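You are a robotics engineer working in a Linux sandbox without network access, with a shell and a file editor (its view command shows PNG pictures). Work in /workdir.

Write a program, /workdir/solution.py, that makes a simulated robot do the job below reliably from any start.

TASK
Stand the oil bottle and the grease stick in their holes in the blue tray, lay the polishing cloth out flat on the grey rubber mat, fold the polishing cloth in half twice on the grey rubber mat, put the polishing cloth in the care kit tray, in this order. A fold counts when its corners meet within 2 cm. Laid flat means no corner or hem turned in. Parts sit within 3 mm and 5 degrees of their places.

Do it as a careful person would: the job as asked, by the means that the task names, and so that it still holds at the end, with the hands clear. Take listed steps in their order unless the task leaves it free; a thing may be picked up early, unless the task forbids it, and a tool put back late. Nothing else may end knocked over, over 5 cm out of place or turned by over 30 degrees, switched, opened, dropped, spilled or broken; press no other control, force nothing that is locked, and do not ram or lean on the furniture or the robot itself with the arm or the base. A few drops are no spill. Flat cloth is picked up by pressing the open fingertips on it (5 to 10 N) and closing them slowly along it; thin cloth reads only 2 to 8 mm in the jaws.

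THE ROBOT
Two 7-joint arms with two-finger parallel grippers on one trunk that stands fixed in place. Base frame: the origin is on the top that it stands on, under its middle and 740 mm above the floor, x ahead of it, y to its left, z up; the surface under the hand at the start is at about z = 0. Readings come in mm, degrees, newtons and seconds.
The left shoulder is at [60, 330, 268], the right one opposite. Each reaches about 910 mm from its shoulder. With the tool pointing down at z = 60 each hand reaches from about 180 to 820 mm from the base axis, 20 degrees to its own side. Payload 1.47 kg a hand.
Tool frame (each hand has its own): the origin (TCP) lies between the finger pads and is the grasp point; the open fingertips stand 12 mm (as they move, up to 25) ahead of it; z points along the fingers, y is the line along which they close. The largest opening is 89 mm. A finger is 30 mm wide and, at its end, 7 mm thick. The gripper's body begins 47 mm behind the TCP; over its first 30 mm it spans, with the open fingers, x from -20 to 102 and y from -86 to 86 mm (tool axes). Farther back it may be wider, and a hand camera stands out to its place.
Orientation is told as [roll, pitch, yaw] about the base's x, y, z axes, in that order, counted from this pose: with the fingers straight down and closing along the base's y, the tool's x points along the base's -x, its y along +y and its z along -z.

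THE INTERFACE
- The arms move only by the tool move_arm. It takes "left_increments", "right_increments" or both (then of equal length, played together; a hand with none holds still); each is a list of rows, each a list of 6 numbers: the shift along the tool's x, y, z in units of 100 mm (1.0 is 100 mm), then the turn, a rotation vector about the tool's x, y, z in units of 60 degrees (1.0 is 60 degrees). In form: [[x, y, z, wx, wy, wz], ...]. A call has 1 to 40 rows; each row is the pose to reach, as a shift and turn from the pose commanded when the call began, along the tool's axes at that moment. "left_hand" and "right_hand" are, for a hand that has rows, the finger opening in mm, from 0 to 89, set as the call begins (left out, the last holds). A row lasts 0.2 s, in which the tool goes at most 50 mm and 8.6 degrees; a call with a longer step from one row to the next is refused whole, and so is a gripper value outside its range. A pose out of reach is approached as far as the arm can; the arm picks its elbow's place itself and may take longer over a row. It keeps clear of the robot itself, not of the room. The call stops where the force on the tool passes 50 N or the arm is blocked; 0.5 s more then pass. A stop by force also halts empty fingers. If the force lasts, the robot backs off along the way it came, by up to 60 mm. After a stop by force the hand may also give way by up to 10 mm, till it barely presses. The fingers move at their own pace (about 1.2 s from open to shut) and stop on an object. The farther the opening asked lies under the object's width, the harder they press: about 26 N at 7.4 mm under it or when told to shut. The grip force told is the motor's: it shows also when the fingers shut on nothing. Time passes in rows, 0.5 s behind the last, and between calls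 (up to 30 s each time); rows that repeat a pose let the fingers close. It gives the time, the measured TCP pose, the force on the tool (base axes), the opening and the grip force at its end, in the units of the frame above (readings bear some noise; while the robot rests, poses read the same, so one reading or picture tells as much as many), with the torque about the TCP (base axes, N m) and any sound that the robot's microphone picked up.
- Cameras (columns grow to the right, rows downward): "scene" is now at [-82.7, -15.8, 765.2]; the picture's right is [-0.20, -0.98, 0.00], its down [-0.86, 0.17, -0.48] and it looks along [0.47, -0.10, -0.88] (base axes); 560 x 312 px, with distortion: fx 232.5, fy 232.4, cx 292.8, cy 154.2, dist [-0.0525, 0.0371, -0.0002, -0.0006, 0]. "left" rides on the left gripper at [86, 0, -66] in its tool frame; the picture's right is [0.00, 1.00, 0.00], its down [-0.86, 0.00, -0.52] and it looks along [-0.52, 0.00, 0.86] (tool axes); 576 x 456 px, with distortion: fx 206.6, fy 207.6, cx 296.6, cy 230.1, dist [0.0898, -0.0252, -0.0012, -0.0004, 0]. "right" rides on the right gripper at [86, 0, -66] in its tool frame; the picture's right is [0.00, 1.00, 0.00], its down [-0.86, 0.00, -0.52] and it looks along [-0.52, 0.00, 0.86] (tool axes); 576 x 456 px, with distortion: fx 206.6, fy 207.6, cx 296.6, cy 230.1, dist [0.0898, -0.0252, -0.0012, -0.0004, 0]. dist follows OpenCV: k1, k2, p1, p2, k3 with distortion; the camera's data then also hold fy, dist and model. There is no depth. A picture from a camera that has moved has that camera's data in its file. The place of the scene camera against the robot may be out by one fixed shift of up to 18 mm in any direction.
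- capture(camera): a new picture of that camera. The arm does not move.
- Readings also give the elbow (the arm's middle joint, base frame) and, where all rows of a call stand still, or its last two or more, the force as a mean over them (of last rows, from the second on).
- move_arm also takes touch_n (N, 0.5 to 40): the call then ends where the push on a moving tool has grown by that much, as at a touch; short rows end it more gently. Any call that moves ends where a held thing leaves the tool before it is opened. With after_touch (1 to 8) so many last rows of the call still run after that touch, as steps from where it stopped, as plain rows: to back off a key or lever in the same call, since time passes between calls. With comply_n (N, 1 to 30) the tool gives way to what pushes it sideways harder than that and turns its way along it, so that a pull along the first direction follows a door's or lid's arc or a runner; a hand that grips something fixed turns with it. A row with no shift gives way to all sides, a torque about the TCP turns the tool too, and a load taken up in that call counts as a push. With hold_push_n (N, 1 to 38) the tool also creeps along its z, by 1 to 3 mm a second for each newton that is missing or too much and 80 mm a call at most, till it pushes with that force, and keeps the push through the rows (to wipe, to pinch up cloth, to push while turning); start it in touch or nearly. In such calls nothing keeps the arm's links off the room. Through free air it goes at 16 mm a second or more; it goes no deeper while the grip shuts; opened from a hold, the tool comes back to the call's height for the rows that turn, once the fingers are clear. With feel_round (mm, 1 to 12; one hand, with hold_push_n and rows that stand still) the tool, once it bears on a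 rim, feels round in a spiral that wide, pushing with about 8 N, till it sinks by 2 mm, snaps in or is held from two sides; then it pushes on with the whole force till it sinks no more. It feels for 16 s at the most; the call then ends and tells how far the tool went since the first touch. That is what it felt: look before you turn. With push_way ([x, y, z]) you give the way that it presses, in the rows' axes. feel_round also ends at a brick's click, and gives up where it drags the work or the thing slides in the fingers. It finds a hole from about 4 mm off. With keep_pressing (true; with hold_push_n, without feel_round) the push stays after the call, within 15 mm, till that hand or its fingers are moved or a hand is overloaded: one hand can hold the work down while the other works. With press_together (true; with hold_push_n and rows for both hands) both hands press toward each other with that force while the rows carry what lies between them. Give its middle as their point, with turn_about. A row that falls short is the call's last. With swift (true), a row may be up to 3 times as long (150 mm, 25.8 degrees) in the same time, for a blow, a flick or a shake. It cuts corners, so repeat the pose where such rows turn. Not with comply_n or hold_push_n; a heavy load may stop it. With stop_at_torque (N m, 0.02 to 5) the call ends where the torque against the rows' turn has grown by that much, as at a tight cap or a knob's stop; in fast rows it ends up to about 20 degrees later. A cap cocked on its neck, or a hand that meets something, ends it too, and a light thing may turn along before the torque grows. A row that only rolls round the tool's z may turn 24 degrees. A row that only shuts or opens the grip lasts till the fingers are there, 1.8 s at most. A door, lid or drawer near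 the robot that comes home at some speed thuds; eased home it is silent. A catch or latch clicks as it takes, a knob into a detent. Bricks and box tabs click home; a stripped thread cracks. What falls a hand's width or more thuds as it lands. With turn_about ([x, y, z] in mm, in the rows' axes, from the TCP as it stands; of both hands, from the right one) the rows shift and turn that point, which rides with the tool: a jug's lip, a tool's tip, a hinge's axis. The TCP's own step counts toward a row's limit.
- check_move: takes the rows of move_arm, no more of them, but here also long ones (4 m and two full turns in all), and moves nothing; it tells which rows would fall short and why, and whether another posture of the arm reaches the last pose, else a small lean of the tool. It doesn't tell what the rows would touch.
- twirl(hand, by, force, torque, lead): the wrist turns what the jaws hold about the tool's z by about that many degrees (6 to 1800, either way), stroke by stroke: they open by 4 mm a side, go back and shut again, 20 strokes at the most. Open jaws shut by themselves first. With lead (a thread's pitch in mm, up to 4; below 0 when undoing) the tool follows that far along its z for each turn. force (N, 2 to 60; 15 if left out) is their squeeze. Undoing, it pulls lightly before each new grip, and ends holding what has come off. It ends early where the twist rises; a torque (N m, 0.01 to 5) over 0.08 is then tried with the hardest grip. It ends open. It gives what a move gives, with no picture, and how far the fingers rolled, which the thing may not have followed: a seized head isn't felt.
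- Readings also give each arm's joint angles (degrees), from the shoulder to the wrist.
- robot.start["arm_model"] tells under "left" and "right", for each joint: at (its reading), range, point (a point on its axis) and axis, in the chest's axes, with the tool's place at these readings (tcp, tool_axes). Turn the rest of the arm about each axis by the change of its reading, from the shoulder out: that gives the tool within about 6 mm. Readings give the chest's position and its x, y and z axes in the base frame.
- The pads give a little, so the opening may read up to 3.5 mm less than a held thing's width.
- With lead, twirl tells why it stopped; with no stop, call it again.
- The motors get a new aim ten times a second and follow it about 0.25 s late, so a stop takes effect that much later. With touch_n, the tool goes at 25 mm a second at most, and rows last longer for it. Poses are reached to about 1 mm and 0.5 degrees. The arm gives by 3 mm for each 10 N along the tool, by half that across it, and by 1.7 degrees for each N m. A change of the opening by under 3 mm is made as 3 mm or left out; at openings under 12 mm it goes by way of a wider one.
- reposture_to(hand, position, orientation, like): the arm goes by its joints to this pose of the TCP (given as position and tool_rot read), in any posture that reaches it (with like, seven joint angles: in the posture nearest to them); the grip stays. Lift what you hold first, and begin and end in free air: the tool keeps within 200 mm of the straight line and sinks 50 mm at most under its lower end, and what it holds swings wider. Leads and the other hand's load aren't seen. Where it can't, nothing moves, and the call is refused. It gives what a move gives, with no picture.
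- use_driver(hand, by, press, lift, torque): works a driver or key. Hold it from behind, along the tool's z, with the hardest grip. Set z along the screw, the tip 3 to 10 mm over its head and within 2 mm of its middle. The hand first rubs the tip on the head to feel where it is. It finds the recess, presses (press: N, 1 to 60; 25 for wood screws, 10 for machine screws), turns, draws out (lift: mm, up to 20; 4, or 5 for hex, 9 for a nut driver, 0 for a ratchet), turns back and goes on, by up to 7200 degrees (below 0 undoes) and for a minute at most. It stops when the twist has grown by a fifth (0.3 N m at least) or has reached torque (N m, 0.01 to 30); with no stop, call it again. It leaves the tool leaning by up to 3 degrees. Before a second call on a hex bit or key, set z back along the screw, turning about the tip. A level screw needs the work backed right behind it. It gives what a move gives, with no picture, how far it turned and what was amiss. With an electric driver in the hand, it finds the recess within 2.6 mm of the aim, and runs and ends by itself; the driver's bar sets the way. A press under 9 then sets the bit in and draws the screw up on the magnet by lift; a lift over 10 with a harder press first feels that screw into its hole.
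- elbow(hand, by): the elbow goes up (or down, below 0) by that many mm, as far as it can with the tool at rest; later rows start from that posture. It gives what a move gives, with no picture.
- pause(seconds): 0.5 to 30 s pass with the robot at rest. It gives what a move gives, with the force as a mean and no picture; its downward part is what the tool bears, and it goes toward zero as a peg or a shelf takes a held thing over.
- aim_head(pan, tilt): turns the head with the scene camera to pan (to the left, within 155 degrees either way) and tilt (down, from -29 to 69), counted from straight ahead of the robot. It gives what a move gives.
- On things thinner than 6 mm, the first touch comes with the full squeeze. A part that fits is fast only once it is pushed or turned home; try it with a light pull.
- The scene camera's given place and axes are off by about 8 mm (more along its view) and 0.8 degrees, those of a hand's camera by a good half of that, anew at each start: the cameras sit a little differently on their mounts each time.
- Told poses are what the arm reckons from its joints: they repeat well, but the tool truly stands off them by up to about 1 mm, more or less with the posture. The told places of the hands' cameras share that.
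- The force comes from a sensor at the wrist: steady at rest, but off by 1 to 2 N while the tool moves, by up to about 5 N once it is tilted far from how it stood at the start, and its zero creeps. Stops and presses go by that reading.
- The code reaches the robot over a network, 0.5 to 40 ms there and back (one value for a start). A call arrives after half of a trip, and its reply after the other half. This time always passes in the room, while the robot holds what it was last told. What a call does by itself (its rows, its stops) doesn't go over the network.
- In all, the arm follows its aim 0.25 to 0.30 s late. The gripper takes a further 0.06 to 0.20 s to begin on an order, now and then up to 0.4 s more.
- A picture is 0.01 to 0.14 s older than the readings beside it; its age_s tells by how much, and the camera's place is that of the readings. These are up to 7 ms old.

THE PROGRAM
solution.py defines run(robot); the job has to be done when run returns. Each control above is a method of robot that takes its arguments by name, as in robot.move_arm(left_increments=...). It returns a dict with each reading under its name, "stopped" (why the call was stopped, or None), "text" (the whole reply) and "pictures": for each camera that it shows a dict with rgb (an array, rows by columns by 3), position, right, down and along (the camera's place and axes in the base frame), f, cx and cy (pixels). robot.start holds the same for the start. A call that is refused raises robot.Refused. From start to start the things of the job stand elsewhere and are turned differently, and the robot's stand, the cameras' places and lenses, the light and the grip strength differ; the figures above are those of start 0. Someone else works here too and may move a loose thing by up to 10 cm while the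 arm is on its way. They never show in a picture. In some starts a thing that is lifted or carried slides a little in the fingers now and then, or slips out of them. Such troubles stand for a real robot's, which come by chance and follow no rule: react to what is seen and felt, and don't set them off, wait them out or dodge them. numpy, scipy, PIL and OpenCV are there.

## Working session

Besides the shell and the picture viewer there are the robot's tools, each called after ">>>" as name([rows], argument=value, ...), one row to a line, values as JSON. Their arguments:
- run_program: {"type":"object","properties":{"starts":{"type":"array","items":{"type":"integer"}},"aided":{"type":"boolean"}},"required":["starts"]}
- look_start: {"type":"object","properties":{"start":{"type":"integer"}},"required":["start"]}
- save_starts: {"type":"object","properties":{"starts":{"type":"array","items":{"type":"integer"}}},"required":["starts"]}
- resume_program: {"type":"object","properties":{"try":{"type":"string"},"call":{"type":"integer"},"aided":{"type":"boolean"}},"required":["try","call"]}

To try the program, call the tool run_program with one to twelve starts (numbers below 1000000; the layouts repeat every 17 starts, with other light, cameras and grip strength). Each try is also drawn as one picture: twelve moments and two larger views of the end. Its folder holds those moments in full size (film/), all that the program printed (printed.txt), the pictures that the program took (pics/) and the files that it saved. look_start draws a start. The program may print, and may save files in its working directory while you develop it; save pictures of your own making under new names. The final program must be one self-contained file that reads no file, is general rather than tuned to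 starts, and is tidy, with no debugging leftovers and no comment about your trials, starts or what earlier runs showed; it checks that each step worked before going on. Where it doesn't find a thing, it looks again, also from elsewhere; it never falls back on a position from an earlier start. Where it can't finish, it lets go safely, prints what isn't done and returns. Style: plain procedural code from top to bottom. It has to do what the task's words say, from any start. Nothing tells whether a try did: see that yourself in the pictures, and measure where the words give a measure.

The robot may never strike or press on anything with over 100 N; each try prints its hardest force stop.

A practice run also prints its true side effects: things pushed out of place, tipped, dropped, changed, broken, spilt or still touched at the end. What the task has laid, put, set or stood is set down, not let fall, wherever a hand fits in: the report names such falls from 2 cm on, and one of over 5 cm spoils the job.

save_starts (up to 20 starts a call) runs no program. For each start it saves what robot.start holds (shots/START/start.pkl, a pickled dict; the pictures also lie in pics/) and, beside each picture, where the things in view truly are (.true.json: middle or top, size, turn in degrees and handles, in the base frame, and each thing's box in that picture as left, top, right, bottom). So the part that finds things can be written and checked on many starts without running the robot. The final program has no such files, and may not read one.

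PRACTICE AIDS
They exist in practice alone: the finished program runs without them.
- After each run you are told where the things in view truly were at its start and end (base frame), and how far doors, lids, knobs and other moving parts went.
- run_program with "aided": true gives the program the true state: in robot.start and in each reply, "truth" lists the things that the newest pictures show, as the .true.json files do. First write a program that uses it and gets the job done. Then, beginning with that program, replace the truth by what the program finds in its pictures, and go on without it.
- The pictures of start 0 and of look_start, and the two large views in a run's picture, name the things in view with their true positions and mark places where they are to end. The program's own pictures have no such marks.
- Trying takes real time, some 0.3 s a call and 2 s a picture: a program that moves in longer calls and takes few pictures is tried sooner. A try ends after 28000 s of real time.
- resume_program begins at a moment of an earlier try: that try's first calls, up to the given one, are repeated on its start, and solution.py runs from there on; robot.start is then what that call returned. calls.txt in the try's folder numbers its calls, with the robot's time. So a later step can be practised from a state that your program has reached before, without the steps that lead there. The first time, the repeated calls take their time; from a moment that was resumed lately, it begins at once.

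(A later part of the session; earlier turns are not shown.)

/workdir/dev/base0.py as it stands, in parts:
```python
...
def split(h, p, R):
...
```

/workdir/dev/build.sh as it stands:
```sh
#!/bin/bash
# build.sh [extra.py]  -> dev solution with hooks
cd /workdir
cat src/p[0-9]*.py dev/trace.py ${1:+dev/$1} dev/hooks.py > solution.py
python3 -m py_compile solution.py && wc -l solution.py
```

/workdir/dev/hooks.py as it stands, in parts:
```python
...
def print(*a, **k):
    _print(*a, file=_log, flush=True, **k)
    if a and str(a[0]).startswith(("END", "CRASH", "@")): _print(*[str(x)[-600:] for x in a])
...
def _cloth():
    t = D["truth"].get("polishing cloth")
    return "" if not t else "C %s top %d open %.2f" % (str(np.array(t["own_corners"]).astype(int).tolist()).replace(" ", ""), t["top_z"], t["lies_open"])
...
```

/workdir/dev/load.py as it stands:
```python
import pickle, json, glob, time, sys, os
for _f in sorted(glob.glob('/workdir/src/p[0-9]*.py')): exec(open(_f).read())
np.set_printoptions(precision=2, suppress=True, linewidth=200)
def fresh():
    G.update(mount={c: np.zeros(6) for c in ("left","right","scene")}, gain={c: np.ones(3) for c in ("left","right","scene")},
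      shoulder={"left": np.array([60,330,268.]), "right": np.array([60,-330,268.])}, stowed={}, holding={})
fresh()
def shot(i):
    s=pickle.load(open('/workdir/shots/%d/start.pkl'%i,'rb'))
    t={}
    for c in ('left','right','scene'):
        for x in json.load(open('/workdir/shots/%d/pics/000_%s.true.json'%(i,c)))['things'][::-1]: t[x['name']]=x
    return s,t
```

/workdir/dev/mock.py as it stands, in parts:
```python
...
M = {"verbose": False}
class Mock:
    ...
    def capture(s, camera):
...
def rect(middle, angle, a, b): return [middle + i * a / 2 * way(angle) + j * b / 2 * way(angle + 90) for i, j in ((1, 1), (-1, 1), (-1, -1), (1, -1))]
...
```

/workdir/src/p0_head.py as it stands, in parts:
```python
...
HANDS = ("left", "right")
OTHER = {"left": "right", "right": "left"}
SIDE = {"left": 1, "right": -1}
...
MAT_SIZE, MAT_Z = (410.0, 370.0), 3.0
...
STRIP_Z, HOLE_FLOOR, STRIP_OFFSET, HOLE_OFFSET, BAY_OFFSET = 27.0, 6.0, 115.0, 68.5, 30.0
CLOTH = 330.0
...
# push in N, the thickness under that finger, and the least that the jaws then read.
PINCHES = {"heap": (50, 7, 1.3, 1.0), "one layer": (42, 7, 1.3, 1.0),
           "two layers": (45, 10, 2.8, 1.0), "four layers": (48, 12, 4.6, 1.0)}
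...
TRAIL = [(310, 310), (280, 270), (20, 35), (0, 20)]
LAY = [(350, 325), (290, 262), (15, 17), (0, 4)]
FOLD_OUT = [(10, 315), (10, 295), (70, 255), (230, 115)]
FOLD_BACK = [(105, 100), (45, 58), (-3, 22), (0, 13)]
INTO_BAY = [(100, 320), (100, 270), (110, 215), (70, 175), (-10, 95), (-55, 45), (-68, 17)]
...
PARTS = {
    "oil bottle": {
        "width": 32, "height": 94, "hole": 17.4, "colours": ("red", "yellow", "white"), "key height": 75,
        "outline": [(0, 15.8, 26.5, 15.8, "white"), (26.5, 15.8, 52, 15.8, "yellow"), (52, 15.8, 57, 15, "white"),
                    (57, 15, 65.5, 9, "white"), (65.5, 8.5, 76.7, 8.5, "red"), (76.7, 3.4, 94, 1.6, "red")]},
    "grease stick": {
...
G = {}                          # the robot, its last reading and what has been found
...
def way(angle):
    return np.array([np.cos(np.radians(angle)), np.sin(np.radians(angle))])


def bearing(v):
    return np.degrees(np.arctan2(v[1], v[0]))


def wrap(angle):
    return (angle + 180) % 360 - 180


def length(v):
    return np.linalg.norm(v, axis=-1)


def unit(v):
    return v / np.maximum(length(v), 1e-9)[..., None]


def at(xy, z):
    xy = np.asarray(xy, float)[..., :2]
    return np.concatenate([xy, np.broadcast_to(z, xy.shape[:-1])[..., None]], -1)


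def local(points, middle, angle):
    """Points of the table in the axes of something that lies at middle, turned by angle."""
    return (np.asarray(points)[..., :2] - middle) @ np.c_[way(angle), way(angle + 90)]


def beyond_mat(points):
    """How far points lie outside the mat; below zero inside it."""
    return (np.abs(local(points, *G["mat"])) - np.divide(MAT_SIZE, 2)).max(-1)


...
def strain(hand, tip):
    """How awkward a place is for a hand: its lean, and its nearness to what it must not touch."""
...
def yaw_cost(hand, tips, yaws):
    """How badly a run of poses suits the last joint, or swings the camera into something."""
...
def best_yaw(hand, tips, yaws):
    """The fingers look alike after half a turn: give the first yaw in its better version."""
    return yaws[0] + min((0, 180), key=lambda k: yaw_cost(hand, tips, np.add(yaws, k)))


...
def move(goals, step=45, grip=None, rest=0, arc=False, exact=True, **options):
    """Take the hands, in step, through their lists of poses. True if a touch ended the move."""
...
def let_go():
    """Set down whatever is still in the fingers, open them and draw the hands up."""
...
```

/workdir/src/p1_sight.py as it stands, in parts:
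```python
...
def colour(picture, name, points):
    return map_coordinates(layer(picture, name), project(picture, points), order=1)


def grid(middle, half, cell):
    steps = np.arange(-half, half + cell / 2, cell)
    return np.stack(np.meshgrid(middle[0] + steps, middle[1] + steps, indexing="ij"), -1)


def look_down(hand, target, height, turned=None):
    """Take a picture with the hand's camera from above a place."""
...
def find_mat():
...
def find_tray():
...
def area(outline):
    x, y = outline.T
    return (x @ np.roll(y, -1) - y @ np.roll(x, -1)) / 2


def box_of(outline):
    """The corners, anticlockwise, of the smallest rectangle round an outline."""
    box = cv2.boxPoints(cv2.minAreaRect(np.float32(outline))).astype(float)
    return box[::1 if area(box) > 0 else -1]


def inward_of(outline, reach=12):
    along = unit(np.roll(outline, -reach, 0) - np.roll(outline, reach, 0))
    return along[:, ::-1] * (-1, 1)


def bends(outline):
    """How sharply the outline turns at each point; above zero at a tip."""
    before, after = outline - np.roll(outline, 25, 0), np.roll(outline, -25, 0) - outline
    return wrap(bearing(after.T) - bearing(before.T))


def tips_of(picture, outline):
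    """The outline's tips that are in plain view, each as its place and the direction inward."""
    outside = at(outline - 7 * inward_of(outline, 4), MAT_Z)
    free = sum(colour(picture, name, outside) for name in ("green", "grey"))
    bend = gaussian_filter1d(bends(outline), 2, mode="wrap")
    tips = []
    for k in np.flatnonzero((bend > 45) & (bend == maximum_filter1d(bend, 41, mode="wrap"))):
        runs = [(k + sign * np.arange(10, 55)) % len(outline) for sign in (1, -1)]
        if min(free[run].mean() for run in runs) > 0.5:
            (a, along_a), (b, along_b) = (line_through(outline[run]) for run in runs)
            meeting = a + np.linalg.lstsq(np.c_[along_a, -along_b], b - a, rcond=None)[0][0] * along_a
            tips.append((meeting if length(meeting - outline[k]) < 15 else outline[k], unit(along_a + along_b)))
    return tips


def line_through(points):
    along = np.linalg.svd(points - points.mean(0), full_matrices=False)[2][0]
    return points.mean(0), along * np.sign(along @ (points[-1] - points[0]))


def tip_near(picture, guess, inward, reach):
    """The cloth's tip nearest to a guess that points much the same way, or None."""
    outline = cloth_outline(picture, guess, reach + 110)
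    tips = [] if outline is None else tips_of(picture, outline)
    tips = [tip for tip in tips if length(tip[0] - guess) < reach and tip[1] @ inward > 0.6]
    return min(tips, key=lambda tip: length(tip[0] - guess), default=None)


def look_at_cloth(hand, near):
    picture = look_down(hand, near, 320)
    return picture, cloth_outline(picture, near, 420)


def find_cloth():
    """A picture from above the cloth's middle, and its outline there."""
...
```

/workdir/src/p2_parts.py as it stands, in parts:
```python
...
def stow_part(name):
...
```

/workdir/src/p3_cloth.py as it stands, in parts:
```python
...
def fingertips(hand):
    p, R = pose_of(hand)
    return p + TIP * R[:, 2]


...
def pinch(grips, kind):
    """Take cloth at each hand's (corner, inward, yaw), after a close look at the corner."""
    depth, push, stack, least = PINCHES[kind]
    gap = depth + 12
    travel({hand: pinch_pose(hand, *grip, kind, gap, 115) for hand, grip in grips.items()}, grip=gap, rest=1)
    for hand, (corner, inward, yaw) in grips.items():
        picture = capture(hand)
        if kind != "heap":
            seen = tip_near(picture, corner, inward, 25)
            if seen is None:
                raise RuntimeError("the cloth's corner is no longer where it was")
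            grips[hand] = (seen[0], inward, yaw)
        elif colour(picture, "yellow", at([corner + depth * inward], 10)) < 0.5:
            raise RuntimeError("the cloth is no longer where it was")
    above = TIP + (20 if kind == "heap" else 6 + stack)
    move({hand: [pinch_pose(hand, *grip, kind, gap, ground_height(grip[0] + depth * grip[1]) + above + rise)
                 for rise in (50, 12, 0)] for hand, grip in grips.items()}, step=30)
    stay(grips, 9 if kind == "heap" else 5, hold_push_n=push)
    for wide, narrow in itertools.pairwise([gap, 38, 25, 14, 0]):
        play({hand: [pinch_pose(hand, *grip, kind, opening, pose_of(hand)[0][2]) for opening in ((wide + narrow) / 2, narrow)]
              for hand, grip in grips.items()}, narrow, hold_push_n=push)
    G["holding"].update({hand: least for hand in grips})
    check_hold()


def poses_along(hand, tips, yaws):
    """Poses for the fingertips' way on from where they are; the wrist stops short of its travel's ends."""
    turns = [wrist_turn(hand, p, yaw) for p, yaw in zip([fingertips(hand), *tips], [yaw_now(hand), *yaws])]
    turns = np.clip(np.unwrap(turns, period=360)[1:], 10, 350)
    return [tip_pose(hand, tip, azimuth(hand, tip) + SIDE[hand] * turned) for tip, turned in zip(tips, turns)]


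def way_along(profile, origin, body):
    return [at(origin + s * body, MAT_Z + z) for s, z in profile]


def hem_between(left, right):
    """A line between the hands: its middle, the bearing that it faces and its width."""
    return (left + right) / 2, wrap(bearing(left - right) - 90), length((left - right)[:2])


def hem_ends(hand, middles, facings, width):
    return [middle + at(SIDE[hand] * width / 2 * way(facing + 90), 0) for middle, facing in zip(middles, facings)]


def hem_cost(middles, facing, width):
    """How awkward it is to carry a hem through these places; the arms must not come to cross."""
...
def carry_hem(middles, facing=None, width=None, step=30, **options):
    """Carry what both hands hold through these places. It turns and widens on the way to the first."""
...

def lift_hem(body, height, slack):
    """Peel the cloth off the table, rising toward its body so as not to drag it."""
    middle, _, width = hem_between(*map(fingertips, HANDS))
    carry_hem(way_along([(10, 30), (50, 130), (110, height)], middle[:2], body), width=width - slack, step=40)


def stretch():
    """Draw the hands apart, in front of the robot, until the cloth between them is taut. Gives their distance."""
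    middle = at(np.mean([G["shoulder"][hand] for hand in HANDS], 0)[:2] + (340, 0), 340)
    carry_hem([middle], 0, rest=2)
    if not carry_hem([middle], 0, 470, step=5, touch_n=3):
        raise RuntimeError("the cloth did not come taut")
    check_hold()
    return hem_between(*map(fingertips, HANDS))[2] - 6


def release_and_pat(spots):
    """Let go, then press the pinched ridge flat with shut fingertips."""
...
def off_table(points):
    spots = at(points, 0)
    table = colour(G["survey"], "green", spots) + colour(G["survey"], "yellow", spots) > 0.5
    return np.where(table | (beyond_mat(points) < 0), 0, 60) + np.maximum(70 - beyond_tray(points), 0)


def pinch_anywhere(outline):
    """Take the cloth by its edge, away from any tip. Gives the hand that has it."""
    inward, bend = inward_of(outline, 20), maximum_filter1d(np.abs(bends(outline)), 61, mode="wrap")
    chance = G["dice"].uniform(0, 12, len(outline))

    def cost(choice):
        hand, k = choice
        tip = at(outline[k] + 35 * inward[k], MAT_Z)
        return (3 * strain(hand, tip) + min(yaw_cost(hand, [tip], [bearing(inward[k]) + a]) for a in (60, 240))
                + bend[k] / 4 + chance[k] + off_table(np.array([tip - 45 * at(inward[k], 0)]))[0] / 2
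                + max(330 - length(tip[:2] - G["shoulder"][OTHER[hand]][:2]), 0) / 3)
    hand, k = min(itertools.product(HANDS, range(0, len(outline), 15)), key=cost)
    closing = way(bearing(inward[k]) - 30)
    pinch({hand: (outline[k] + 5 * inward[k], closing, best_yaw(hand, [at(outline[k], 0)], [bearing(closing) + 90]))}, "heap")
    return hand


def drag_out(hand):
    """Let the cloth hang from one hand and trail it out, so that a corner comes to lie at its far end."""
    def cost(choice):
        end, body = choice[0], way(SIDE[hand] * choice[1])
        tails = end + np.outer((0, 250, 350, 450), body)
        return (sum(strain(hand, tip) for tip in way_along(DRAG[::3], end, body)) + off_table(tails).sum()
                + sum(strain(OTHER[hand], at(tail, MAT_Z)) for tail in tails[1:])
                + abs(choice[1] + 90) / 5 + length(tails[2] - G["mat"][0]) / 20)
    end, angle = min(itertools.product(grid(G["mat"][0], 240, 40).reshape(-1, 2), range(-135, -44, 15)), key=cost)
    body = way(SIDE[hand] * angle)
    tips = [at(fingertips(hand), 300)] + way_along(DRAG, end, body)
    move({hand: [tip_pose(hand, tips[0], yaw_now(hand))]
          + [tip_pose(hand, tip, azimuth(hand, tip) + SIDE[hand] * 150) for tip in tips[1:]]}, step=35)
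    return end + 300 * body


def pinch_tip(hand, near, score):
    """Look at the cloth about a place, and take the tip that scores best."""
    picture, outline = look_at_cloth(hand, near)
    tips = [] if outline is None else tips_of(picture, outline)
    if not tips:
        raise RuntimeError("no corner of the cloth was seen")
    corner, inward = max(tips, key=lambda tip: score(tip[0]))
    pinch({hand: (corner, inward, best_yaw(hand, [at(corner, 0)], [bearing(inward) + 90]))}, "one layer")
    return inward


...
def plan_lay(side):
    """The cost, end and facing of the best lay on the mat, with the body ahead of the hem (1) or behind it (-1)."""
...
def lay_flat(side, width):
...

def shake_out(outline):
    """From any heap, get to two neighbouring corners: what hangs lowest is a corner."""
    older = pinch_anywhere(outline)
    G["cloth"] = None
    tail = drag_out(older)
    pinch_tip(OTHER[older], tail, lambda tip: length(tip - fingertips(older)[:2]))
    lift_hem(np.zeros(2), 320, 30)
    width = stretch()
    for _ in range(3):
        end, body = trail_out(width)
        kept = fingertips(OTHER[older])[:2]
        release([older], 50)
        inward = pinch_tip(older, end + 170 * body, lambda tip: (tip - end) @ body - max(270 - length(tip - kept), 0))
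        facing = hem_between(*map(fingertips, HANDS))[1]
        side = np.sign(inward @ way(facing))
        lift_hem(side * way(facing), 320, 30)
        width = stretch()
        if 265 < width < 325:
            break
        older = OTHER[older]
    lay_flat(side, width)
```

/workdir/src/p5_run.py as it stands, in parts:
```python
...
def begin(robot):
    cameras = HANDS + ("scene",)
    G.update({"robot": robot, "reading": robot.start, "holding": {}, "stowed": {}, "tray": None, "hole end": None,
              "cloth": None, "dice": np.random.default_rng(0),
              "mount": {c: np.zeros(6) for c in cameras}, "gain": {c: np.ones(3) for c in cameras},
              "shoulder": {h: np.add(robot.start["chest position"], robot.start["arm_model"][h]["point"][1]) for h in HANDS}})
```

View /workdir/tmp/a.png

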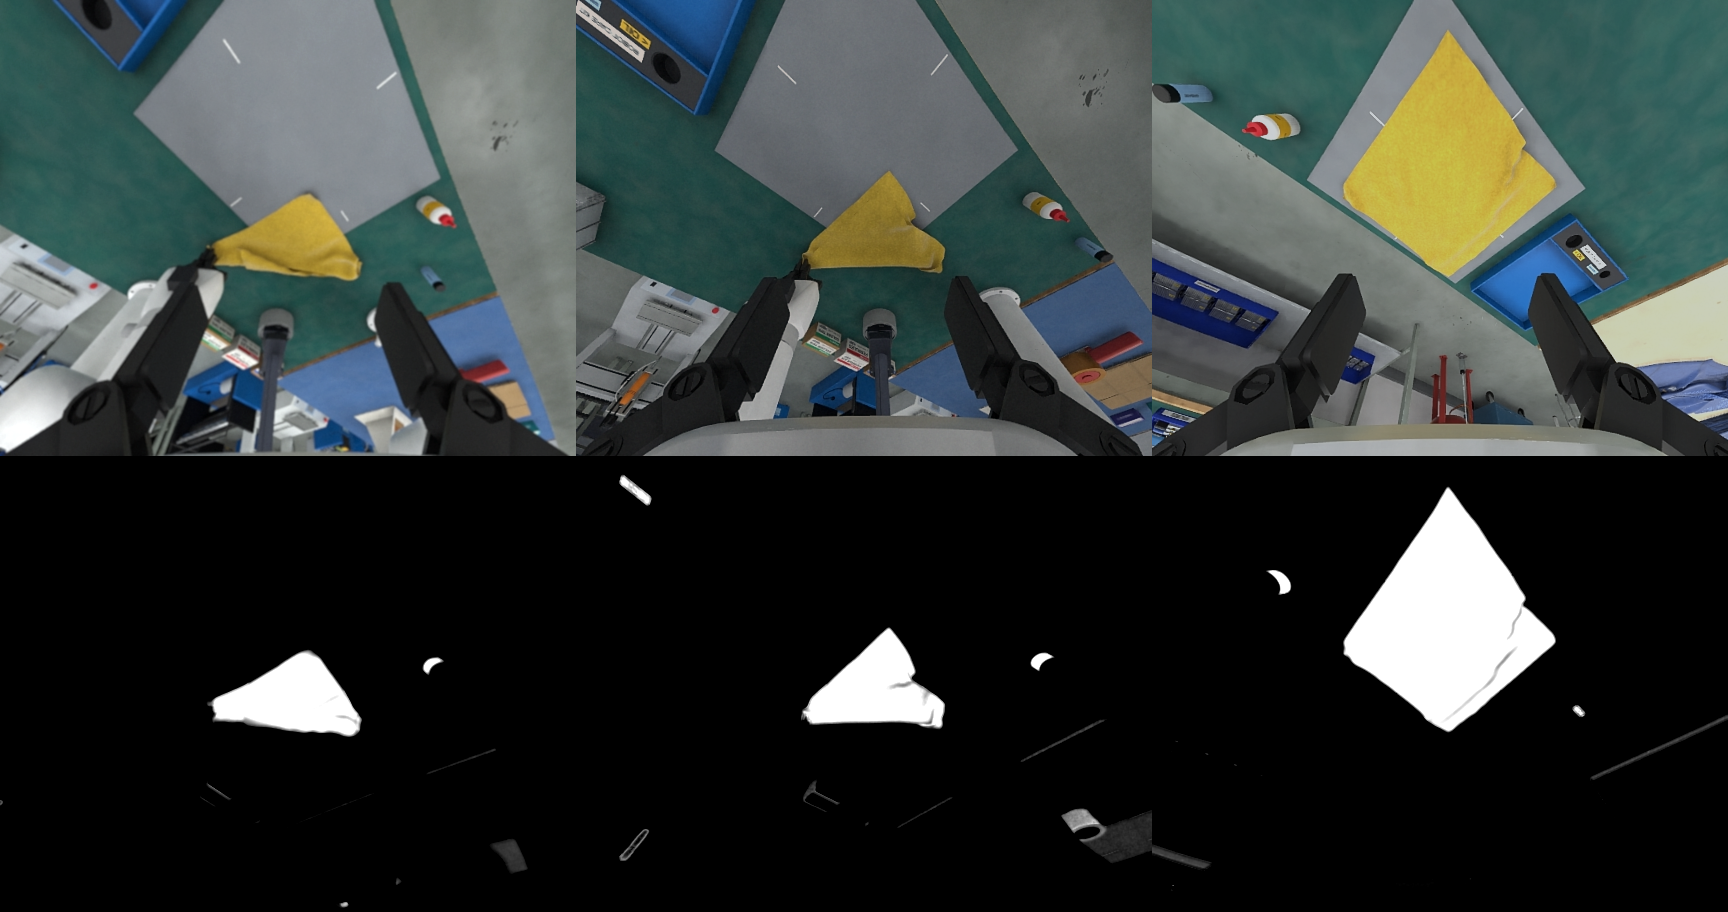

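```bash
cd /workdir; python3 - <<'E'
s=open('/workdir/src/p1_sight.py').read()
a=s.index("def bends(outline)"); b=s.index("def line_through")
s=s[:a]+'''def bends(outline):
    """How sharply the outline turns at each point; above zero at a tip."""
    before, after = outline - np.roll(outline, 30, 0), np.roll(outline, -30, 0) - outline
    return gaussian_filter1d(wrap(bearing(after.T) - bearing(before.T)), 2, mode="wrap")


def tips_of(picture, outline):
    """The outline's tips that are in plain view, in order. A tip's fault is how unlike a flat corner it looks."""
    outside = at(outline - 7 * inward_of(outline, 4), MAT_Z)
    free = sum(colour(picture, name, outside) for name in ("green", "grey"))
    bend = bends(outline)
    tips = []
    for k in np.flatnonzero((bend > 35) & (bend == maximum_filter1d(bend, 41, mode="wrap"))):
        runs = [(k + sign * np.arange(10, 60)) % len(outline) for sign in (1, -1)]
        if min(free[run].mean() for run in runs) > 0.5:
            (a, along_a), (b, along_b) = lines = [line_through(outline[run]) for run in runs]
            meeting = a + np.linalg.lstsq(np.c_[along_a, -along_b], b - a, rcond=None)[0][0] * along_a
            blunt = length(meeting - outline[k])
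            wavy = max(np.abs(local(outline[run], p, bearing(along))[:, 1]).max() for run, (p, along) in zip(runs, lines))
            tips.append({"index": k, "place": meeting if blunt < 15 else outline[k], "inward": unit(along_a + along_b),
                         "fault": blunt + 2 * wavy + 20 * abs(along_a @ along_b)})
    return tips


'''+s[b:]
s=s.replace('''    tips = [tip for tip in tips if length(tip[0] - guess) < reach and tip[1] @ inward > 0.6]
    return min(tips, key=lambda tip: length(tip[0] - guess), default=None)
''','''    places = [tip["place"] for tip in tips if length(tip["place"] - guess) < reach and tip["inward"] @ inward > 0.4]
    return min(places, key=lambda place: length(place - guess), default=None)
''')
s=s.replace('''def look_at_cloth(hand, near):
    picture = look_down(hand, near, 320)''','''def look_at_cloth(hand, near, height=320):
    picture = look_down(hand, near, height)''')
open('/workdir/src/p1_sight.py','w').write(s)

s=open('/workdir/src/p0_head.py').read()
s=s.replace('LAY = [(350, 325), (290, 262)','LAY = [(335, 325), (285, 262)')
s=s.replace('"heap": (50, 7, 1.3, 1.0)','"heap": (46, 7, 1.3, 1.0)')
open('/workdir/src/p0_head.py','w').write(s)

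s=open('/workdir/src/p3_cloth.py').read()
s=s.replace('''            seen = tip_near(picture, corner, inward, 25)
            if seen is None:
                raise RuntimeError("the cloth's corner is no longer where it was")
            grips[hand] = (seen[0], inward, yaw)
        elif colour(picture, "yellow", at([corner + depth * inward], 10)) < 0.5:
            raise RuntimeError("the cloth is no longer where it was")
''','''            seen = tip_near(picture, corner, inward, 25)
            grips[hand] = (corner if seen is None else seen, inward, yaw)
        inside, outside = colour(picture, "yellow", at(grips[hand][0] + np.outer((depth - 8, -25), inward), MAT_Z))
        if inside < 0.5 or outside > 0.5:
            raise RuntimeError("the cloth is no longer where it was")
''')
s=s.replace("length((left - right)[:2])\n\n","length((left - right)[:2])\n\n",1)
s=s.replace('''    return hem_between(*map(fingertips, HANDS))[2] - 6
''','''    return hem_between(*map(fingertips, HANDS))[2] - 8
''')
s=s.replace('''def lift_hem(''','''def plan_hem(ends, slant, middles, facing):
    """The cost and the grips of taking a hem by its corners and carrying it through these places.

    The cloth's body lies to the left of the way from the first end to the second.
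    """
    body = way(bearing(ends[1] - ends[0]) + 90)
    corners = dict(zip(HANDS, sorted(ends, key=lambda end: -end[1])))
    middle, facing_now, width = hem_between(*corners.values())
    width -= 80 * way(slant)[1]
    cost = hem_cost([at(middle + 30 * body, MAT_Z)], facing_now, width) + abs(facing - facing_now) / 10
    grips = {}
    for hand, corner in corners.items():
        outward = SIDE[hand] * way(facing_now + 90)
        inward, yaw = way(slant) @ [body, -outward], bearing(way(slant) @ [-outward, -body])
        tips = [at(corner + 30 * inward, MAT_Z), *hem_ends(hand, middles, [facing] * len(middles), width)]
        yaws = yaw + np.r_[0, np.full(len(middles), facing - facing_now)]
        # The cameras go on the outside where they can; between hands that are close they have no room.
        costs = [yaw_cost(hand, tips, yaws), yaw_cost(hand, tips, yaws + 180) + 20 + 5 * max(250 - width, 0)]
        grips[hand] = (corner, inward, yaw + 180 * np.argmin(costs))
        cost += min(costs) + 2 * strain(hand, tips[0])
    return cost + hem_cost(middles, facing, width), grips


def side_of(ends):
    """Whether the cloth's body lies ahead of this hem (1) or behind it (-1)."""
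    return 1 if ends[0][1] > ends[1][1] else -1


def lift_hem(''')
a=s.index("def pinch_anywhere"); b=s.index("def drag_out")
s=s[:a]+'''def pinch_edge(picture, outline):
    """Take the cloth by its edge, best a hand's width along a hem from a flat corner. Gives the hand that has it."""
    inward, unlikely = inward_of(outline, 20), np.full(len(outline), 40.0)
    for tip, sign, run in itertools.product(tips_of(picture, outline), (1, -1), range(80, 130)):
        k = (tip["index"] + sign * run) % len(outline)
        unlikely[k] = min(unlikely[k], tip["fault"] + 3 * max(run - length(outline[k] - tip["place"]), 0) + abs(run - 105) / 5)
    unlikely += np.abs(bends(outline)) / 5 + G["dice"].uniform(0, 6, len(outline))

    def grip(hand, k, slant):
        closing = way(bearing(inward[k]) + slant)
        return outline[k], closing, best_yaw(hand, [at(outline[k], 0)], [bearing(closing) + 90])

    def cost(choice):
        hand, k, _ = choice
        tip = at(outline[k] + 30 * inward[k], MAT_Z)
        return (unlikely[k] + 1.5 * strain(hand, tip) + yaw_cost(hand, [tip], [grip(*choice)[2]])
                + off_table(outline[[k]] - 15 * inward[k])[0] / 2 - 4 * SIDE[hand])
    choice = min(itertools.product(HANDS, range(0, len(outline), 10), (-28, 28)), key=cost)
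    pinch({choice[0]: grip(*choice)}, "heap")
    return choice[0]


'''+s[b:]
s=s.replace('''    picture, outline = look_at_cloth(hand, near)
    tips = [] if outline is None else tips_of(picture, outline)
    if not tips:
        raise RuntimeError("no corner of the cloth was seen")
    corner, inward = max(tips, key=lambda tip: score(tip[0]))
''','''    picture, outline = look_at_cloth(hand, near, 240)
    tips = [] if outline is None else tips_of(picture, outline)
    if not tips:
        raise RuntimeError("no corner of the cloth was seen")
    best = max(tips, key=lambda tip: score(tip["place"]) - min(tip["fault"], 30))
    corner, inward = best["place"], best["inward"]
''')
s=s.replace('''def shake_out(outline):''','''def shake_out(picture, outline):''').replace("pinch_anywhere(outline)","pinch_edge(picture, outline)")
s+='''

def plan_relay(picture, outline):
    """The grips and the side of the best hem that lies whole and flat, or None."""
    plans = []
    for a, b in itertools.permutations(tips_of(picture, outline), 2):
        ends = np.array([a["place"], b["place"]])
        edge = np.roll(outline, -a["index"], 0)[:(b["index"] - a["index"]) % len(outline)]
        crooked = np.abs(local(edge, ends[0], bearing(ends[1] - ends[0]))[:, 1]).max()
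        short = abs(length(ends[1] - ends[0]) - CLOTH)
        if short < 35 and crooked < 25 and max(a["fault"], b["fault"]) < 22:
            side = side_of(ends)
            _, end, facing = plan_lay(side)
            cost, grips = plan_hem(ends, 45, way_along(LAY[::3], end, side * way(facing)), facing)
            plans.append((cost / 4 + short + crooked + a["fault"] + b["fault"], grips, side))
    return min(plans, key=lambda plan: plan[0])[1:] if plans else None


def corners_of(picture, outline):
    """The four tips at the corners of the cloth's box, or None."""
    tips = tips_of(picture, outline)
    found = [min(tips, key=lambda tip: length(tip["place"] - corner), default=None) for corner in box_of(outline)]
    whole = tips and all(length(tip["place"] - corner) < 40 for tip, corner in zip(found, box_of(outline)))
    return found if whole else None


def sides_of(corners):
    return length(np.roll(corners, -1, 0) - corners)


def flat_report(picture, outline):
    tips = corners_of(picture, outline)
    if tips is None:
        return None
    corners = np.array([tip["place"] for tip in tips])
    return area(outline) / CLOTH ** 2, sides_of(corners), np.array([tip["fault"] for tip in tips]), beyond_mat(outline).max()


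def lies_flat(picture, outline):
    report = flat_report(picture, outline)
    return report is not None and report[0] > 0.96 and report[1].min() > 315 and report[2].max() < 12 and report[3] < 0


def flatten():
    for _ in range(8):
        picture, outline = find_cloth()
        if lies_flat(picture, outline):
            return
        plan = area(outline) > 0.6 * CLOTH ** 2 and plan_relay(picture, outline)
        if plan:
            grips, side = plan
            pinch(grips, "one layer")
            lift_hem(side * way(hem_between(*map(fingertips, HANDS))[1]), 320, 5)
            lay_flat(side, stretch())
        else:
            shake_out(picture, outline)
    raise RuntimeError("the cloth would not lie flat")
'''
open('/workdir/src/p3_cloth.py','w').write(s)
E
cat > src/p4_fold.py <<'E'


# ---------------------------------------------------------------- folding the cloth

def folded_corners(size):
    """The corners of the cloth, which has to lie as a rectangle of this size."""
    picture, outline = find_cloth()
    tips = corners_of(picture, outline)
    corners = tips and np.array([tip["place"] for tip in tips])
    if tips is None or np.abs(np.sort(sides_of(corners)) - np.repeat(size, 2)).max() > 22:
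        G["folds"] = None
        raise RuntimeError("the cloth does not lie as it should")
    return corners


def plan_fold(corners, width, slant):
    """The grips on a hem of this width, and where the folded cloth's hems are to lie: side, middle and facing."""
    plans = []
    for ends in zip(corners, np.roll(corners, -1, 0)):
        if abs(length(ends[1] - ends[0]) - width) > 40:
            continue
        side = side_of(ends)
        for facing, middle in itertools.product(range(-60, 61, 15), grid(G["mat"][0], 50, 50).reshape(-1, 2)):
            body, across = side * way(facing), way(facing + 90)
            margin = -beyond_mat([middle + a * CLOTH / 4 * body + b * width / 2 * across for a in (-1, 1) for b in (-1, 1)]).max()
            if margin > 5:
                hem = middle - CLOTH / 4 * body
                cost, grips = plan_hem(ends, slant, way_along(FOLD_OUT[::3] + FOLD_BACK[-1:], hem, body), facing)
                cost += max(40 - margin, 0) + length(middle - G["mat"][0]) / 20
                if width > 0.75 * CLOTH:
                    cost += min(hem_cost([at(middle + a * 125 * across, MAT_Z)], wrap(2 * facing + 180) / 2, 130) for a in (-1, 1))
                plans.append((cost, grips, side, hem, facing))
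    return min(plans, key=lambda plan: plan[0])[1:]


def lower_corner(hand, guess, inward):
    for camera in (hand, OTHER[hand], "scene"):
        seen = tip_near(capture(camera), guess, inward, 60)
        if seen is not None:
            return seen
    raise RuntimeError("a lower corner of the cloth was not seen")


def fold(width, slant, kind):
    """Lift one hem until the cloth hangs, lay its lower half down, and bring the hem back over the lower corners."""
    grips, side, hem, facing = plan_fold(folded_corners((width, CLOTH)), width, slant)
    pinch(grips, kind)
    G["folds"] = None
    facing_before = hem_between(*map(fingertips, HANDS))[1]
    lift_hem(side * way(facing_before), 315, 2)
    body = side * way(facing)
    carry_hem(way_along(FOLD_OUT[:1], hem, body), facing, rest=3)
    carry_hem(way_along(FOLD_OUT[1:], hem, body), facing, rest=1)
    outward = {hand: SIDE[hand] * way(facing + 90) for hand in HANDS}
    lower = [lower_corner(hand, hem + width / 2 * outward[hand], unit(body - outward[hand])) for hand in HANDS]
    hem, facing, _ = hem_between(*lower)
    body = side * way(facing)
    carry_hem(way_along(FOLD_BACK, hem + (PINCHES[kind][0] - 10) * way(slant)[0] * body, body), facing, rest=1)
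    release_and_pat({hand: fingertips(hand)[:2] - 8 * way(slant) @ [body, -outward[hand]] for hand in HANDS})
    G["cloth"] = hem + CLOTH / 4 * body
    return body, facing - facing_before


def fold_once():
    body, _ = fold(CLOTH, 45, "one layer")
    G["folds"], G["loose"] = 1, -body


def fold_again():
    body, turned = fold(CLOTH / 2, 25, "two layers")
    G["folds"], G["loose"] = 2, way(bearing(G["loose"]) + turned) - body


# ---------------------------------------------------------------- putting the cloth in the tray

def stow_cloth():
    """Take all four corners together, and trail the folded cloth into the bay along a diagonal."""
    find_tray()
    corners = folded_corners((CLOTH / 2, CLOTH / 2))
    corner = corners[np.argmax(corners @ G["loose"])]
    inward = unit(corners.mean(0) - corner)
    middle, angle = G["tray"]
    bay = middle + BAY_OFFSET * way(angle)

    def course(choice):
        body, flip = way(angle + choice[0]), choice[1]
        tips = [at(corner + 45 * inward, MAT_Z), at(corner + 100 * inward, 320), *way_along(INTO_BAY, bay, body)]
        return tips, np.r_[[bearing(inward)] * 2, [bearing(body)] * len(INTO_BAY)] + flip

    def cost(choice):
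        tips, yaws = course(choice)
        return (yaw_cost("left", tips, yaws) + max(strain("left", tip) for tip in tips[2:]) + strain("left", tips[-1])
                + abs(wrap(yaws[-1] - yaws[0])) / 30)
    choice = min(itertools.product((45, 135, 225, 315), (90, 270)), key=cost)
    tips, yaws = course(choice)
    pinch({"left": (corner, inward, yaws[0])}, "four layers")
    G["folds"] = None
    poses = poses_along("left", [tips[0] + at(10 * inward, 50), *tips[1:]], yaws)
    move({"left": poses[:3]}, step=35, rest=3)
    move({"left": poses[3:]}, step=20, rest=2)
    release_and_pat({"left": fingertips("left")[:2] - 12 * way(angle + choice[0])})
    G["cloth"] = bay
E
cat > dev/x3.py <<'E'

def run(robot):
    begin(robot)
    find_mat()
    for name in PARTS:
        for attempt in range(5):
            try:
                stow_part(name); break
            except RuntimeError as e:
                print("trouble", name, e, G["reading"]["t"]); let_go()
    laid = 0
    for attempt in range(5):
        try:
            picture, outline = find_cloth()
            print("FLAT?", flat_report(picture, outline), _cloth())
            if lies_flat(picture, outline) or laid == 3: break
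            plan = area(outline) > 0.6 * CLOTH ** 2 and plan_relay(picture, outline)
            if plan:
                grips, side = plan
                pinch(grips, "one layer")
                lift_hem(side * way(hem_between(*map(fingertips, HANDS))[1]), 320, 5)
                lay_flat(side, stretch())
            else:
                shake_out(picture, outline)
            laid += 1
        except RuntimeError as e:
            print("@ trouble", e, G["reading"]["t"]); let_go()
    try:
        fold_once(); print("FOLD1", _cloth())
        fold_again(); print("FOLD2", _cloth())
        stow_cloth(); print("STOWED", _cloth())
        find_cloth()
    except RuntimeError as e:
        print("@ trouble", e, G["reading"]["t"]); let_go()
E
cat > dev/trace.py <<'E'

open_trace = "find_mat find_tray held_offset find_part relay_part insert_part stow_part tip_near pinch pinch_edge drag_out trail_out plan_relay lay_flat shake_out stretch plan_fold fold folded_corners flatten stow_cloth iron".split()
E
cat >> dev/mock.py <<'E'
def _plan(out, corners, width, slant): M['plan'] = out; M['width'] = width; print('  plan_fold', out[1:], {h: (g[0].round(), round(g[2])) for h, g in out[0].items()})
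after('plan_fold', _plan)
def _lift(*a):
    if M.get('plan'):
        _, side, hem, facing = M.pop('plan'); M['cloth'] = rect(hem + side * 82.5 * way(facing), facing, 165, M['width'])
after('lift_hem', _lift)
E
cat > tmp/t4.py <<'E'
exec(open('/workdir/dev/mock.py').read())
for f in ('runs/039_start4','runs/039_start2'):
    Mock(f); M.update(cloth=rect(np.array([200,-150]),10,220,200),taut=[350,350]+[300]*20); M['verbose']=False
    T=time.time()
    flatten(); print(flat_report(*find_cloth()), time.time()-T)
    grips,side=plan_relay(*find_cloth()); print(grips,side)
    M['verbose']=False
    fold_once(); fold_again(); print(G['loose'],time.time()-T); M['verbose']=True; stow_cloth()
E
python3 tmp/t4.py | grep -vE "^(pinch|release|travel_tog)"
```

```text
(np.float64(0.9952228013479216), array([329.3 , 329.3 , 329.53, 328.52]), array([2.08, 3.14, 2.45, 3.29]), np.float64(-19.689447214189528)) 3.9036645889282227
{'left': (array([724.32,   4.42]), array([-1., -0.]), np.float64(-89.79553180305318)), 'right': (array([ 492.44, -229.12]), array([-0.,  1.]), np.float64(0.20446819694683938))} -1
  plan_fold (-1, array([549.96, -54.51]), -45) {'left': (array([724.,   4.]), -90), 'right': (array([ 493., -229.]), 0)}
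  plan_fold (1, array([411.94, -17.53]), 15) {'left': (array([317., -54.]), -70), 'right': (array([ 433., -171.]), 160)}
[-0.71 -1.22] 6.133490324020386Traceback (most recent call last):
  File "/workdir/tmp/t4.py", line 8, in <module>
    fold_once(); fold_again(); print(G['loose'],time.time()-T); M['verbose']=True; stow_cloth()
                                                                                   ~~~~~~~~~~^^
  File "<string>", line 78, in stow_cloth
  File "<string>", line 261, in find_tray
RuntimeError: the tray was not found
```

```bash
cd /workdir; echo 'def find_tray(): pass' >> dev/mock.py; python3 tmp/t4.py | grep -vE "^(pinch|release|travel_tog)"; dev/build.sh x3.py
```

```text
(np.float64(0.9952228013479216), array([329.3 , 329.3 , 329.53, 328.52]), array([2.08, 3.14, 2.45, 3.29]), np.float64(-19.689447214189528)) 4.468846559524536
{'left': (array([724.32,   4.42]), array([-1., -0.]), np.float64(-89.79553180305318)), 'right': (array([ 492.44, -229.12]), array([-0.,  1.]), np.float64(0.20446819694683938))} -1
  plan_fold (-1, array([549.96, -54.51]), -45) {'left': (array([724.,   4.]), -90), 'right': (array([ 493., -229.]), 0)}
  plan_fold (1, array([411.94, -17.53]), 15) {'left': (array([317., -54.]), -70), 'right': (array([ 433., -171.]), 160)}
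[-0.71 -1.22] 6.9396867752075195
stow_cloth l [447. -74.  28.] [ -6.   0. 150.] J7 16 
stow_cloth l [450. -69.  28.] [ -8.   0. 150.] J7 16 
stow_cloth l [451. -66.  28.] [-12.  -0. 150.] J7 15 
stow_cloth l [454. -62.  28.] [-14.  -0. 150.] J7 15 
stow_cloth l [762. 325. 347.] [   0.   16. -180.] J7 0 
stow_cloth l [768. 157.  45.] [   1.    4. -180.] J7 14 
(np.float64(0.9951801867438089), array([328.87, 329.47, 328.97, 330.68]), array([3.13, 1.85, 2.8 , 4.13]), np.float64(-19.722164027698426)) 4.174994468688965
{'left': (array([652.98,   4.94]), array([-1.  , -0.01]), np.float64(-89.58041933305762)), 'right': (array([ 421.71, -229.75]), array([-0.01,  1.  ]), np.float64(0.4195806669423852))} -1
  plan_fold (-1, array([478.61, -55.1 ]), -45) {'left': (array([653.,   5.]), -90), 'right': (array([ 422., -230.]), 0)}
  plan_fold (1, array([340.59, -18.11]), 15) {'left': (array([246., -55.]), -70), 'right': (array([ 362., -171.]), 160)}
[-0.71 -1.22] 6.6720452308654785
stow_cloth l [375. -75.  28.] [ -6.   0. 150.] J7 22 
stow_cloth l [378. -70.  28.] [ -8.   0. 150.] J7 22 
stow_cloth l [380. -67.  28.] [-12.   0. 150.] J7 21 
stow_cloth l [382. -63.  28.] [-14.   0. 150.] J7 21 
stow_cloth l [695. 325. 348.] [   0.    4. -180.] J7 0 
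stow_cloth l [697. 157.  45.] [  0.   0. 180.] J7 15 
1511 solution.py
```

>>> run_program(starts=[0,1,2,4,9,11,13,14], aided=true)

```text
start 0: the program ran to its end; ended at 424 s after 217 calls; force stops 0; side effects: none; picture: runs/042_start0/film.png
truly, at the start (base frame, mm): rail oil bottle middle [362.0, -334.0, 47.0], turned -113.0 degrees; grease stick middle [228.0, -424.0, 32.0], turned -62.0 degrees; polishing cloth middle [166.0, -133.0, 21.0], its own corners [[68.0, -195.0, 1.0], [131.0, -88.0, 1.0], [266.0, -163.0, 1.0], [211.0, -272.0, 1.0]], 29% lying open; grey rubber mat top [491.0, 4.0, 3.0], turned 45.0 degrees; care kit tray top [767.0, 223.0, 4.0], turned 45.0 degrees
truly, at the end (base frame, mm): rail oil bottle middle [617.0, 277.0, 53.0], turned -34.0 degrees; grease stick middle [713.0, 374.0, 38.0], turned 55.0 degrees; polishing cloth middle [486.0, -1.0, 5.0], its own corners [[718.0, 0.0, 4.0], [500.0, 207.0, 25.0], [248.0, 5.0, 4.0], [486.0, -227.0, 7.0]], 98% lying open; grey rubber mat top [491.0, 4.0, 3.0], turned 45.0 degrees; care kit tray top [768.0, 223.0, 4.0], turned 45.0 degrees; spare bearing bin middle [445.0, 644.0, 35.0], turned 47.0 degrees; ball bearing middle [469.0, 623.0, 11.0], turned 52.0 degrees; ball bearing middle [423.0, 665.0, 11.0], turned 46.0 degrees; ball bearing middle [506.0, 668.0, 11.0], turned 43.0 degrees; ball bearing middle [462.0, 705.0, 11.0], turned 42.0 degrees
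@ trouble the cloth does not lie as it should 423.9
END C [[718,0,4],[500,207,25],[248,5,4],[486,-227,7]] top 25 open 0.98 r [617 277  53] t0 g [713 374  38] t0 real 1124

start 1: the program ran to its end; ended at 356 s after 185 calls; force stops 0; side effects: none; picture: runs/042_start1/film.png
truly, at the start (base frame, mm): rail oil bottle middle [341.0, -310.0, 47.0], turned 86.0 degrees; grease stick middle [238.0, -353.0, 32.0], turned 35.0 degrees; polishing cloth middle [94.0, -140.0, 21.0], its own corners [[26.0, -224.0, 1.0], [30.0, -101.0, 3.0], [213.0, -136.0, 1.0], [172.0, -257.0, 1.0]], 29% lying open; grey rubber mat top [421.0, 4.0, 3.0], turned 45.0 degrees; care kit tray top [696.0, 223.0, 4.0], turned 45.0 degrees; care kit tray middle [675.0, 244.0, 15.0], turned 45.0 degrees
truly, at the end (base frame, mm): rail oil bottle middle [547.0, 277.0, 53.0], turned 163.0 degrees; grease stick middle [642.0, 374.0, 38.0], turned 134.0 degrees; polishing cloth middle [420.0, -7.0, 6.0], its own corners [[200.0, -36.0, 14.0], [452.0, -204.0, 15.0], [647.0, 1.0, 11.0], [400.0, 224.0, 4.0]], 92% lying open; grey rubber mat top [421.0, 4.0, 3.0], turned 45.0 degrees; care kit tray top [697.0, 223.0, 4.0], turned 45.0 degrees; ball bearing middle [398.0, 623.0, 11.0], turned 52.0 degrees; spare bearing bin middle [375.0, 644.0, 35.0], turned 47.0 degrees; ball bearing middle [435.0, 668.0, 11.0], turned 43.0 degrees; ball bearing middle [353.0, 665.0, 11.0], turned 46.0 degrees; ball bearing middle [392.0, 705.0, 11.0], turned 42.0 degrees; care kit tray middle [676.0, 244.0, 15.0], turned 45.0 degrees
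@ trouble the cloth does not lie as it should 355.8
END C [[200,-36,14],[452,-204,15],[647,1,11],[400,224,4]] top 35 open 0.92 r [547 277  53] t0 g [642 374  38] t0 real 859

start 2: the program ran to its end; ended at 384 s after 208 calls; force stops 0; side effects: none; picture: runs/042_start2/film.png
truly, at the start (base frame, mm): rail oil bottle middle [335.0, -291.0, 47.0], turned 10.0 degrees; grease stick middle [269.0, -391.0, 32.0], turned 32.0 degrees; polishing cloth middle [149.0, -114.0, 21.0], its own corners [[71.0, -188.0, 1.0], [102.0, -72.0, 1.0], [257.0, -110.0, 4.0], [263.0, -213.0, 1.0]], 30% lying open; grey rubber mat top [421.0, 4.0, 3.0], turned 45.0 degrees; care kit tray top [696.0, 223.0, 4.0], turned 45.0 degrees; care kit tray middle [675.0, 244.0, 15.0], turned 45.0 degrees
truly, at the end (base frame, mm): rail oil bottle middle [546.0, 278.0, 53.0], turned 80.0 degrees; polishing cloth middle [352.0, 73.0, 8.0], its own corners [[549.0, 141.0, 7.0], [421.0, 200.0, 29.0], [239.0, -33.0, 6.0], [371.0, -131.0, 14.0]], 70% lying open; grey rubber mat top [421.0, 4.0, 3.0], turned 45.0 degrees; care kit tray top [696.0, 224.0, 4.0], turned 45.0 degrees; care kit tray middle [675.0, 245.0, 15.0], turned 45.0 degrees; parts box middle [-121.0, 180.0, 23.0], turned 43.0 degrees; ball bearing middle [398.0, 623.0, 11.0], turned 52.0 degrees
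@ trouble a lower corner of the cloth was not seen 367.4
END C [[549,141,7],[421,200,29],[239,-33,6],[371,-131,14]] top 30 open 0.70 r [546 278  53] t0 g [640 375  38] t0 real 881

start 4: the program ran to its end; ended at 417 s after 225 calls; force stops 0; side effects: none; picture: runs/042_start4/film.png
truly, at the start (base frame, mm): rail oil bottle middle [424.0, -268.0, 47.0], turned 171.0 degrees; grease stick middle [254.0, -351.0, 32.0], turned 160.0 degrees; polishing cloth middle [185.0, -189.0, 21.0], its own corners [[85.0, -235.0, 1.0], [143.0, -126.0, 1.0], [287.0, -209.0, 1.0], [263.0, -322.0, 1.0]], 32% lying open; grey rubber mat top [491.0, 4.0, 3.0], turned 45.0 degrees; care kit tray top [767.0, 223.0, 4.0], turned 45.0 degrees
truly, at the end (base frame, mm): rail oil bottle middle [617.0, 277.0, 53.0], turned -118.0 degrees; grease stick middle [713.0, 374.0, 38.0], turned -105.0 degrees; polishing cloth middle [493.0, 36.0, 6.0], its own corners [[474.0, -141.0, 16.0], [438.0, -135.0, 4.0], [646.0, 117.0, 4.0], [635.0, 118.0, 6.0]], 52% lying open; grey rubber mat top [491.0, 4.0, 3.0], turned 45.0 degrees; care kit tray top [767.0, 223.0, 4.0], turned 45.0 degrees; care kit tray middle [746.0, 244.0, 15.0], turned 45.0 degrees
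@ trouble the cloth does not lie as it should 417.2
END C [[474,-141,16],[438,-135,4],[646,117,4],[635,118,6]] top 23 open 0.52 r [617 277  53] t0 g [713 374  38] t0 real 970

start 9: the program ran to its end; ended at 396 s after 214 calls; force stops 1, the hardest at 50 N; side effects: none; picture: runs/042_start9/film.png
truly, at the start (base frame, mm): rail oil bottle middle [381.0, -262.0, 47.0], turned 49.0 degrees; grease stick middle [341.0, -375.0, 32.0], turned 75.0 degrees; polishing cloth middle [222.0, -111.0, 23.0], its own corners [[154.0, -186.0, 1.0], [157.0, -67.0, 1.0], [311.0, -87.0, 4.0], [229.0, -199.0, 4.0]], 29% lying open; grey rubber mat top [491.0, 4.0, 3.0], turned 45.0 degrees; care kit tray top [767.0, 223.0, 4.0], turned 45.0 degrees; care kit tray middle [746.0, 244.0, 15.0], turned 45.0 degrees
truly, at the end (base frame, mm): rail oil bottle middle [619.0, 277.0, 53.0], turned 112.0 degrees; grease stick middle [714.0, 374.0, 38.0], turned 168.0 degrees; polishing cloth middle [786.0, 217.0, 10.0], its own corners [[774.0, 109.0, 5.0], [764.0, 119.0, 6.0], [772.0, 113.0, 5.0], [798.0, 130.0, 5.0]], 25% lying open; grey rubber mat top [491.0, 4.0, 3.0], turned 45.0 degrees; care kit tray top [769.0, 223.0, 4.0], turned 45.0 degrees; care kit tray middle [748.0, 244.0, 15.0], turned 45.0 degrees
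END C [[774,109,5],[764,119,6],[772,113,5],[798,130,5]] top 34 open 0.25 r [619 277  53] t0 g [714 374  38] t0 real 1006

start 11: the program ran to its end; ended at 368 s after 185 calls; force stops 0; side effects: none; picture: runs/042_start11/film.png
truly, at the start (base frame, mm): rail oil bottle middle [264.0, -402.0, 47.0], turned -178.0 degrees; grease stick middle [375.0, -309.0, 32.0], turned 38.0 degrees; polishing cloth middle [234.0, -154.0, 18.0], its own corners [[162.0, -225.0, 1.0], [171.0, -105.0, 2.0], [330.0, -138.0, 4.0], [355.0, -232.0, 1.0]], 28% lying open; grey rubber mat top [491.0, 4.0, 3.0], turned 45.0 degrees; care kit tray top [767.0, 223.0, 4.0], turned 45.0 degrees
truly, at the end (base frame, mm): rail oil bottle middle [617.0, 277.0, 53.0], turned -85.0 degrees; grease stick middle [712.0, 374.0, 38.0], turned 119.0 degrees; polishing cloth middle [495.0, 1.0, 4.0], its own corners [[494.0, 234.0, 4.0], [698.0, 0.0, 10.0], [492.0, -239.0, 4.0], [264.0, 8.0, 4.0]], 98% lying open; grey rubber mat top [491.0, 4.0, 3.0], turned 45.0 degrees; care kit tray top [767.0, 223.0, 4.0], turned 45.0 degrees; ball bearing middle [428.0, 582.0, 11.0], turned 51.0 degrees; spare bearing bin middle [445.0, 644.0, 35.0], turned 47.0 degrees; ball bearing middle [469.0, 623.0, 11.0], turned 52.0 degrees; ball bearing middle [423.0, 665.0, 11.0], turned 46.0 degrees; ball bearing middle [506.0, 668.0, 11.0], turned 43.0 degrees; ball bearing middle [462.0, 705.0, 11.0], turned 42.0 degrees
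@ trouble the cloth does not lie as it should 368.3
END C [[494,234,4],[698,0,10],[492,-239,4],[264,8,4]] top 16 open 0.98 r [617 277  53] t0 g [712 374  38] t0 real 882

start 13: the program ran to its end; ended at 403 s after 214 calls; force stops 0; side effects: none; picture: runs/042_start13/film.png
truly, at the start (base frame, mm): rail oil bottle middle [376.0, -329.0, 47.0], turned 148.0 degrees; grease stick middle [264.0, -471.0, 32.0], turned 135.0 degrees; polishing cloth middle [205.0, -166.0, 21.0], its own corners [[119.0, -239.0, 1.0], [159.0, -120.0, 1.0], [309.0, -176.0, 1.0], [302.0, -289.0, 1.0]], 30% lying open; grey rubber mat top [491.0, 4.0, 3.0], turned 45.0 degrees; care kit tray top [767.0, 223.0, 4.0], turned 45.0 degrees; care kit tray middle [746.0, 244.0, 15.0], turned 45.0 degrees
truly, at the end (base frame, mm): rail oil bottle middle [619.0, 278.0, 53.0], turned -132.0 degrees; grease stick middle [714.0, 375.0, 38.0], turned -101.0 degrees; polishing cloth middle [426.0, 83.0, 8.0], its own corners [[287.0, -18.0, 4.0], [440.0, -123.0, 4.0], [639.0, 129.0, 7.0], [492.0, 203.0, 5.0]], 72% lying open; grey rubber mat top [491.0, 4.0, 3.0], turned 45.0 degrees; care kit tray top [768.0, 223.0, 4.0], turned 45.0 degrees; care kit tray middle [747.0, 244.0, 15.0], turned 45.0 degrees; parts box middle [-51.0, 180.0, 23.0], turned 43.0 degrees; ball bearing middle [469.0, 623.0, 11.0], turned 52.0 degrees
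@ trouble a lower corner of the cloth was not seen 387.0
END C [[287,-18,4],[440,-123,4],[639,129,7],[492,203,5]] top 30 open 0.72 r [619 278  53] t0 g [714 375  38] t0 real 954

start 14: the program ran to its end; ended at 574 s after 304 calls; force stops 0; side effects: none; picture: runs/042_start14/film.png
truly, at the start (base frame, mm): rail oil bottle middle [269.0, -351.0, 47.0], turned 167.0 degrees; grease stick middle [310.0, -402.0, 32.0], turned 137.0 degrees; polishing cloth middle [186.0, -168.0, 18.0], its own corners [[102.0, -232.0, 1.0], [133.0, -116.0, 1.0], [310.0, -154.0, 8.0], [319.0, -259.0, 10.0]], 30% lying open; grey rubber mat top [491.0, 4.0, 3.0], turned 45.0 degrees; care kit tray top [767.0, 223.0, 4.0], turned 45.0 degrees
truly, at the end (base frame, mm): rail oil bottle middle [617.0, 278.0, 53.0], turned -108.0 degrees; grease stick middle [713.0, 374.0, 38.0], turned -119.0 degrees; polishing cloth middle [481.0, 10.0, 9.0], its own corners [[391.0, -111.0, 4.0], [422.0, -131.0, 7.0], [644.0, 57.0, 4.0], [621.0, 95.0, 4.0]], 43% lying open; grey rubber mat top [491.0, 4.0, 3.0], turned 45.0 degrees; care kit tray top [768.0, 223.0, 4.0], turned 45.0 degrees
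@ trouble the cloth does not lie as it should 574.5
END C [[391,-111,4],[422,-131,7],[644,57,4],[621,95,4]] top 40 open 0.43 r [617 278  53] t0 g [713 374  38] t0 real 1560
```

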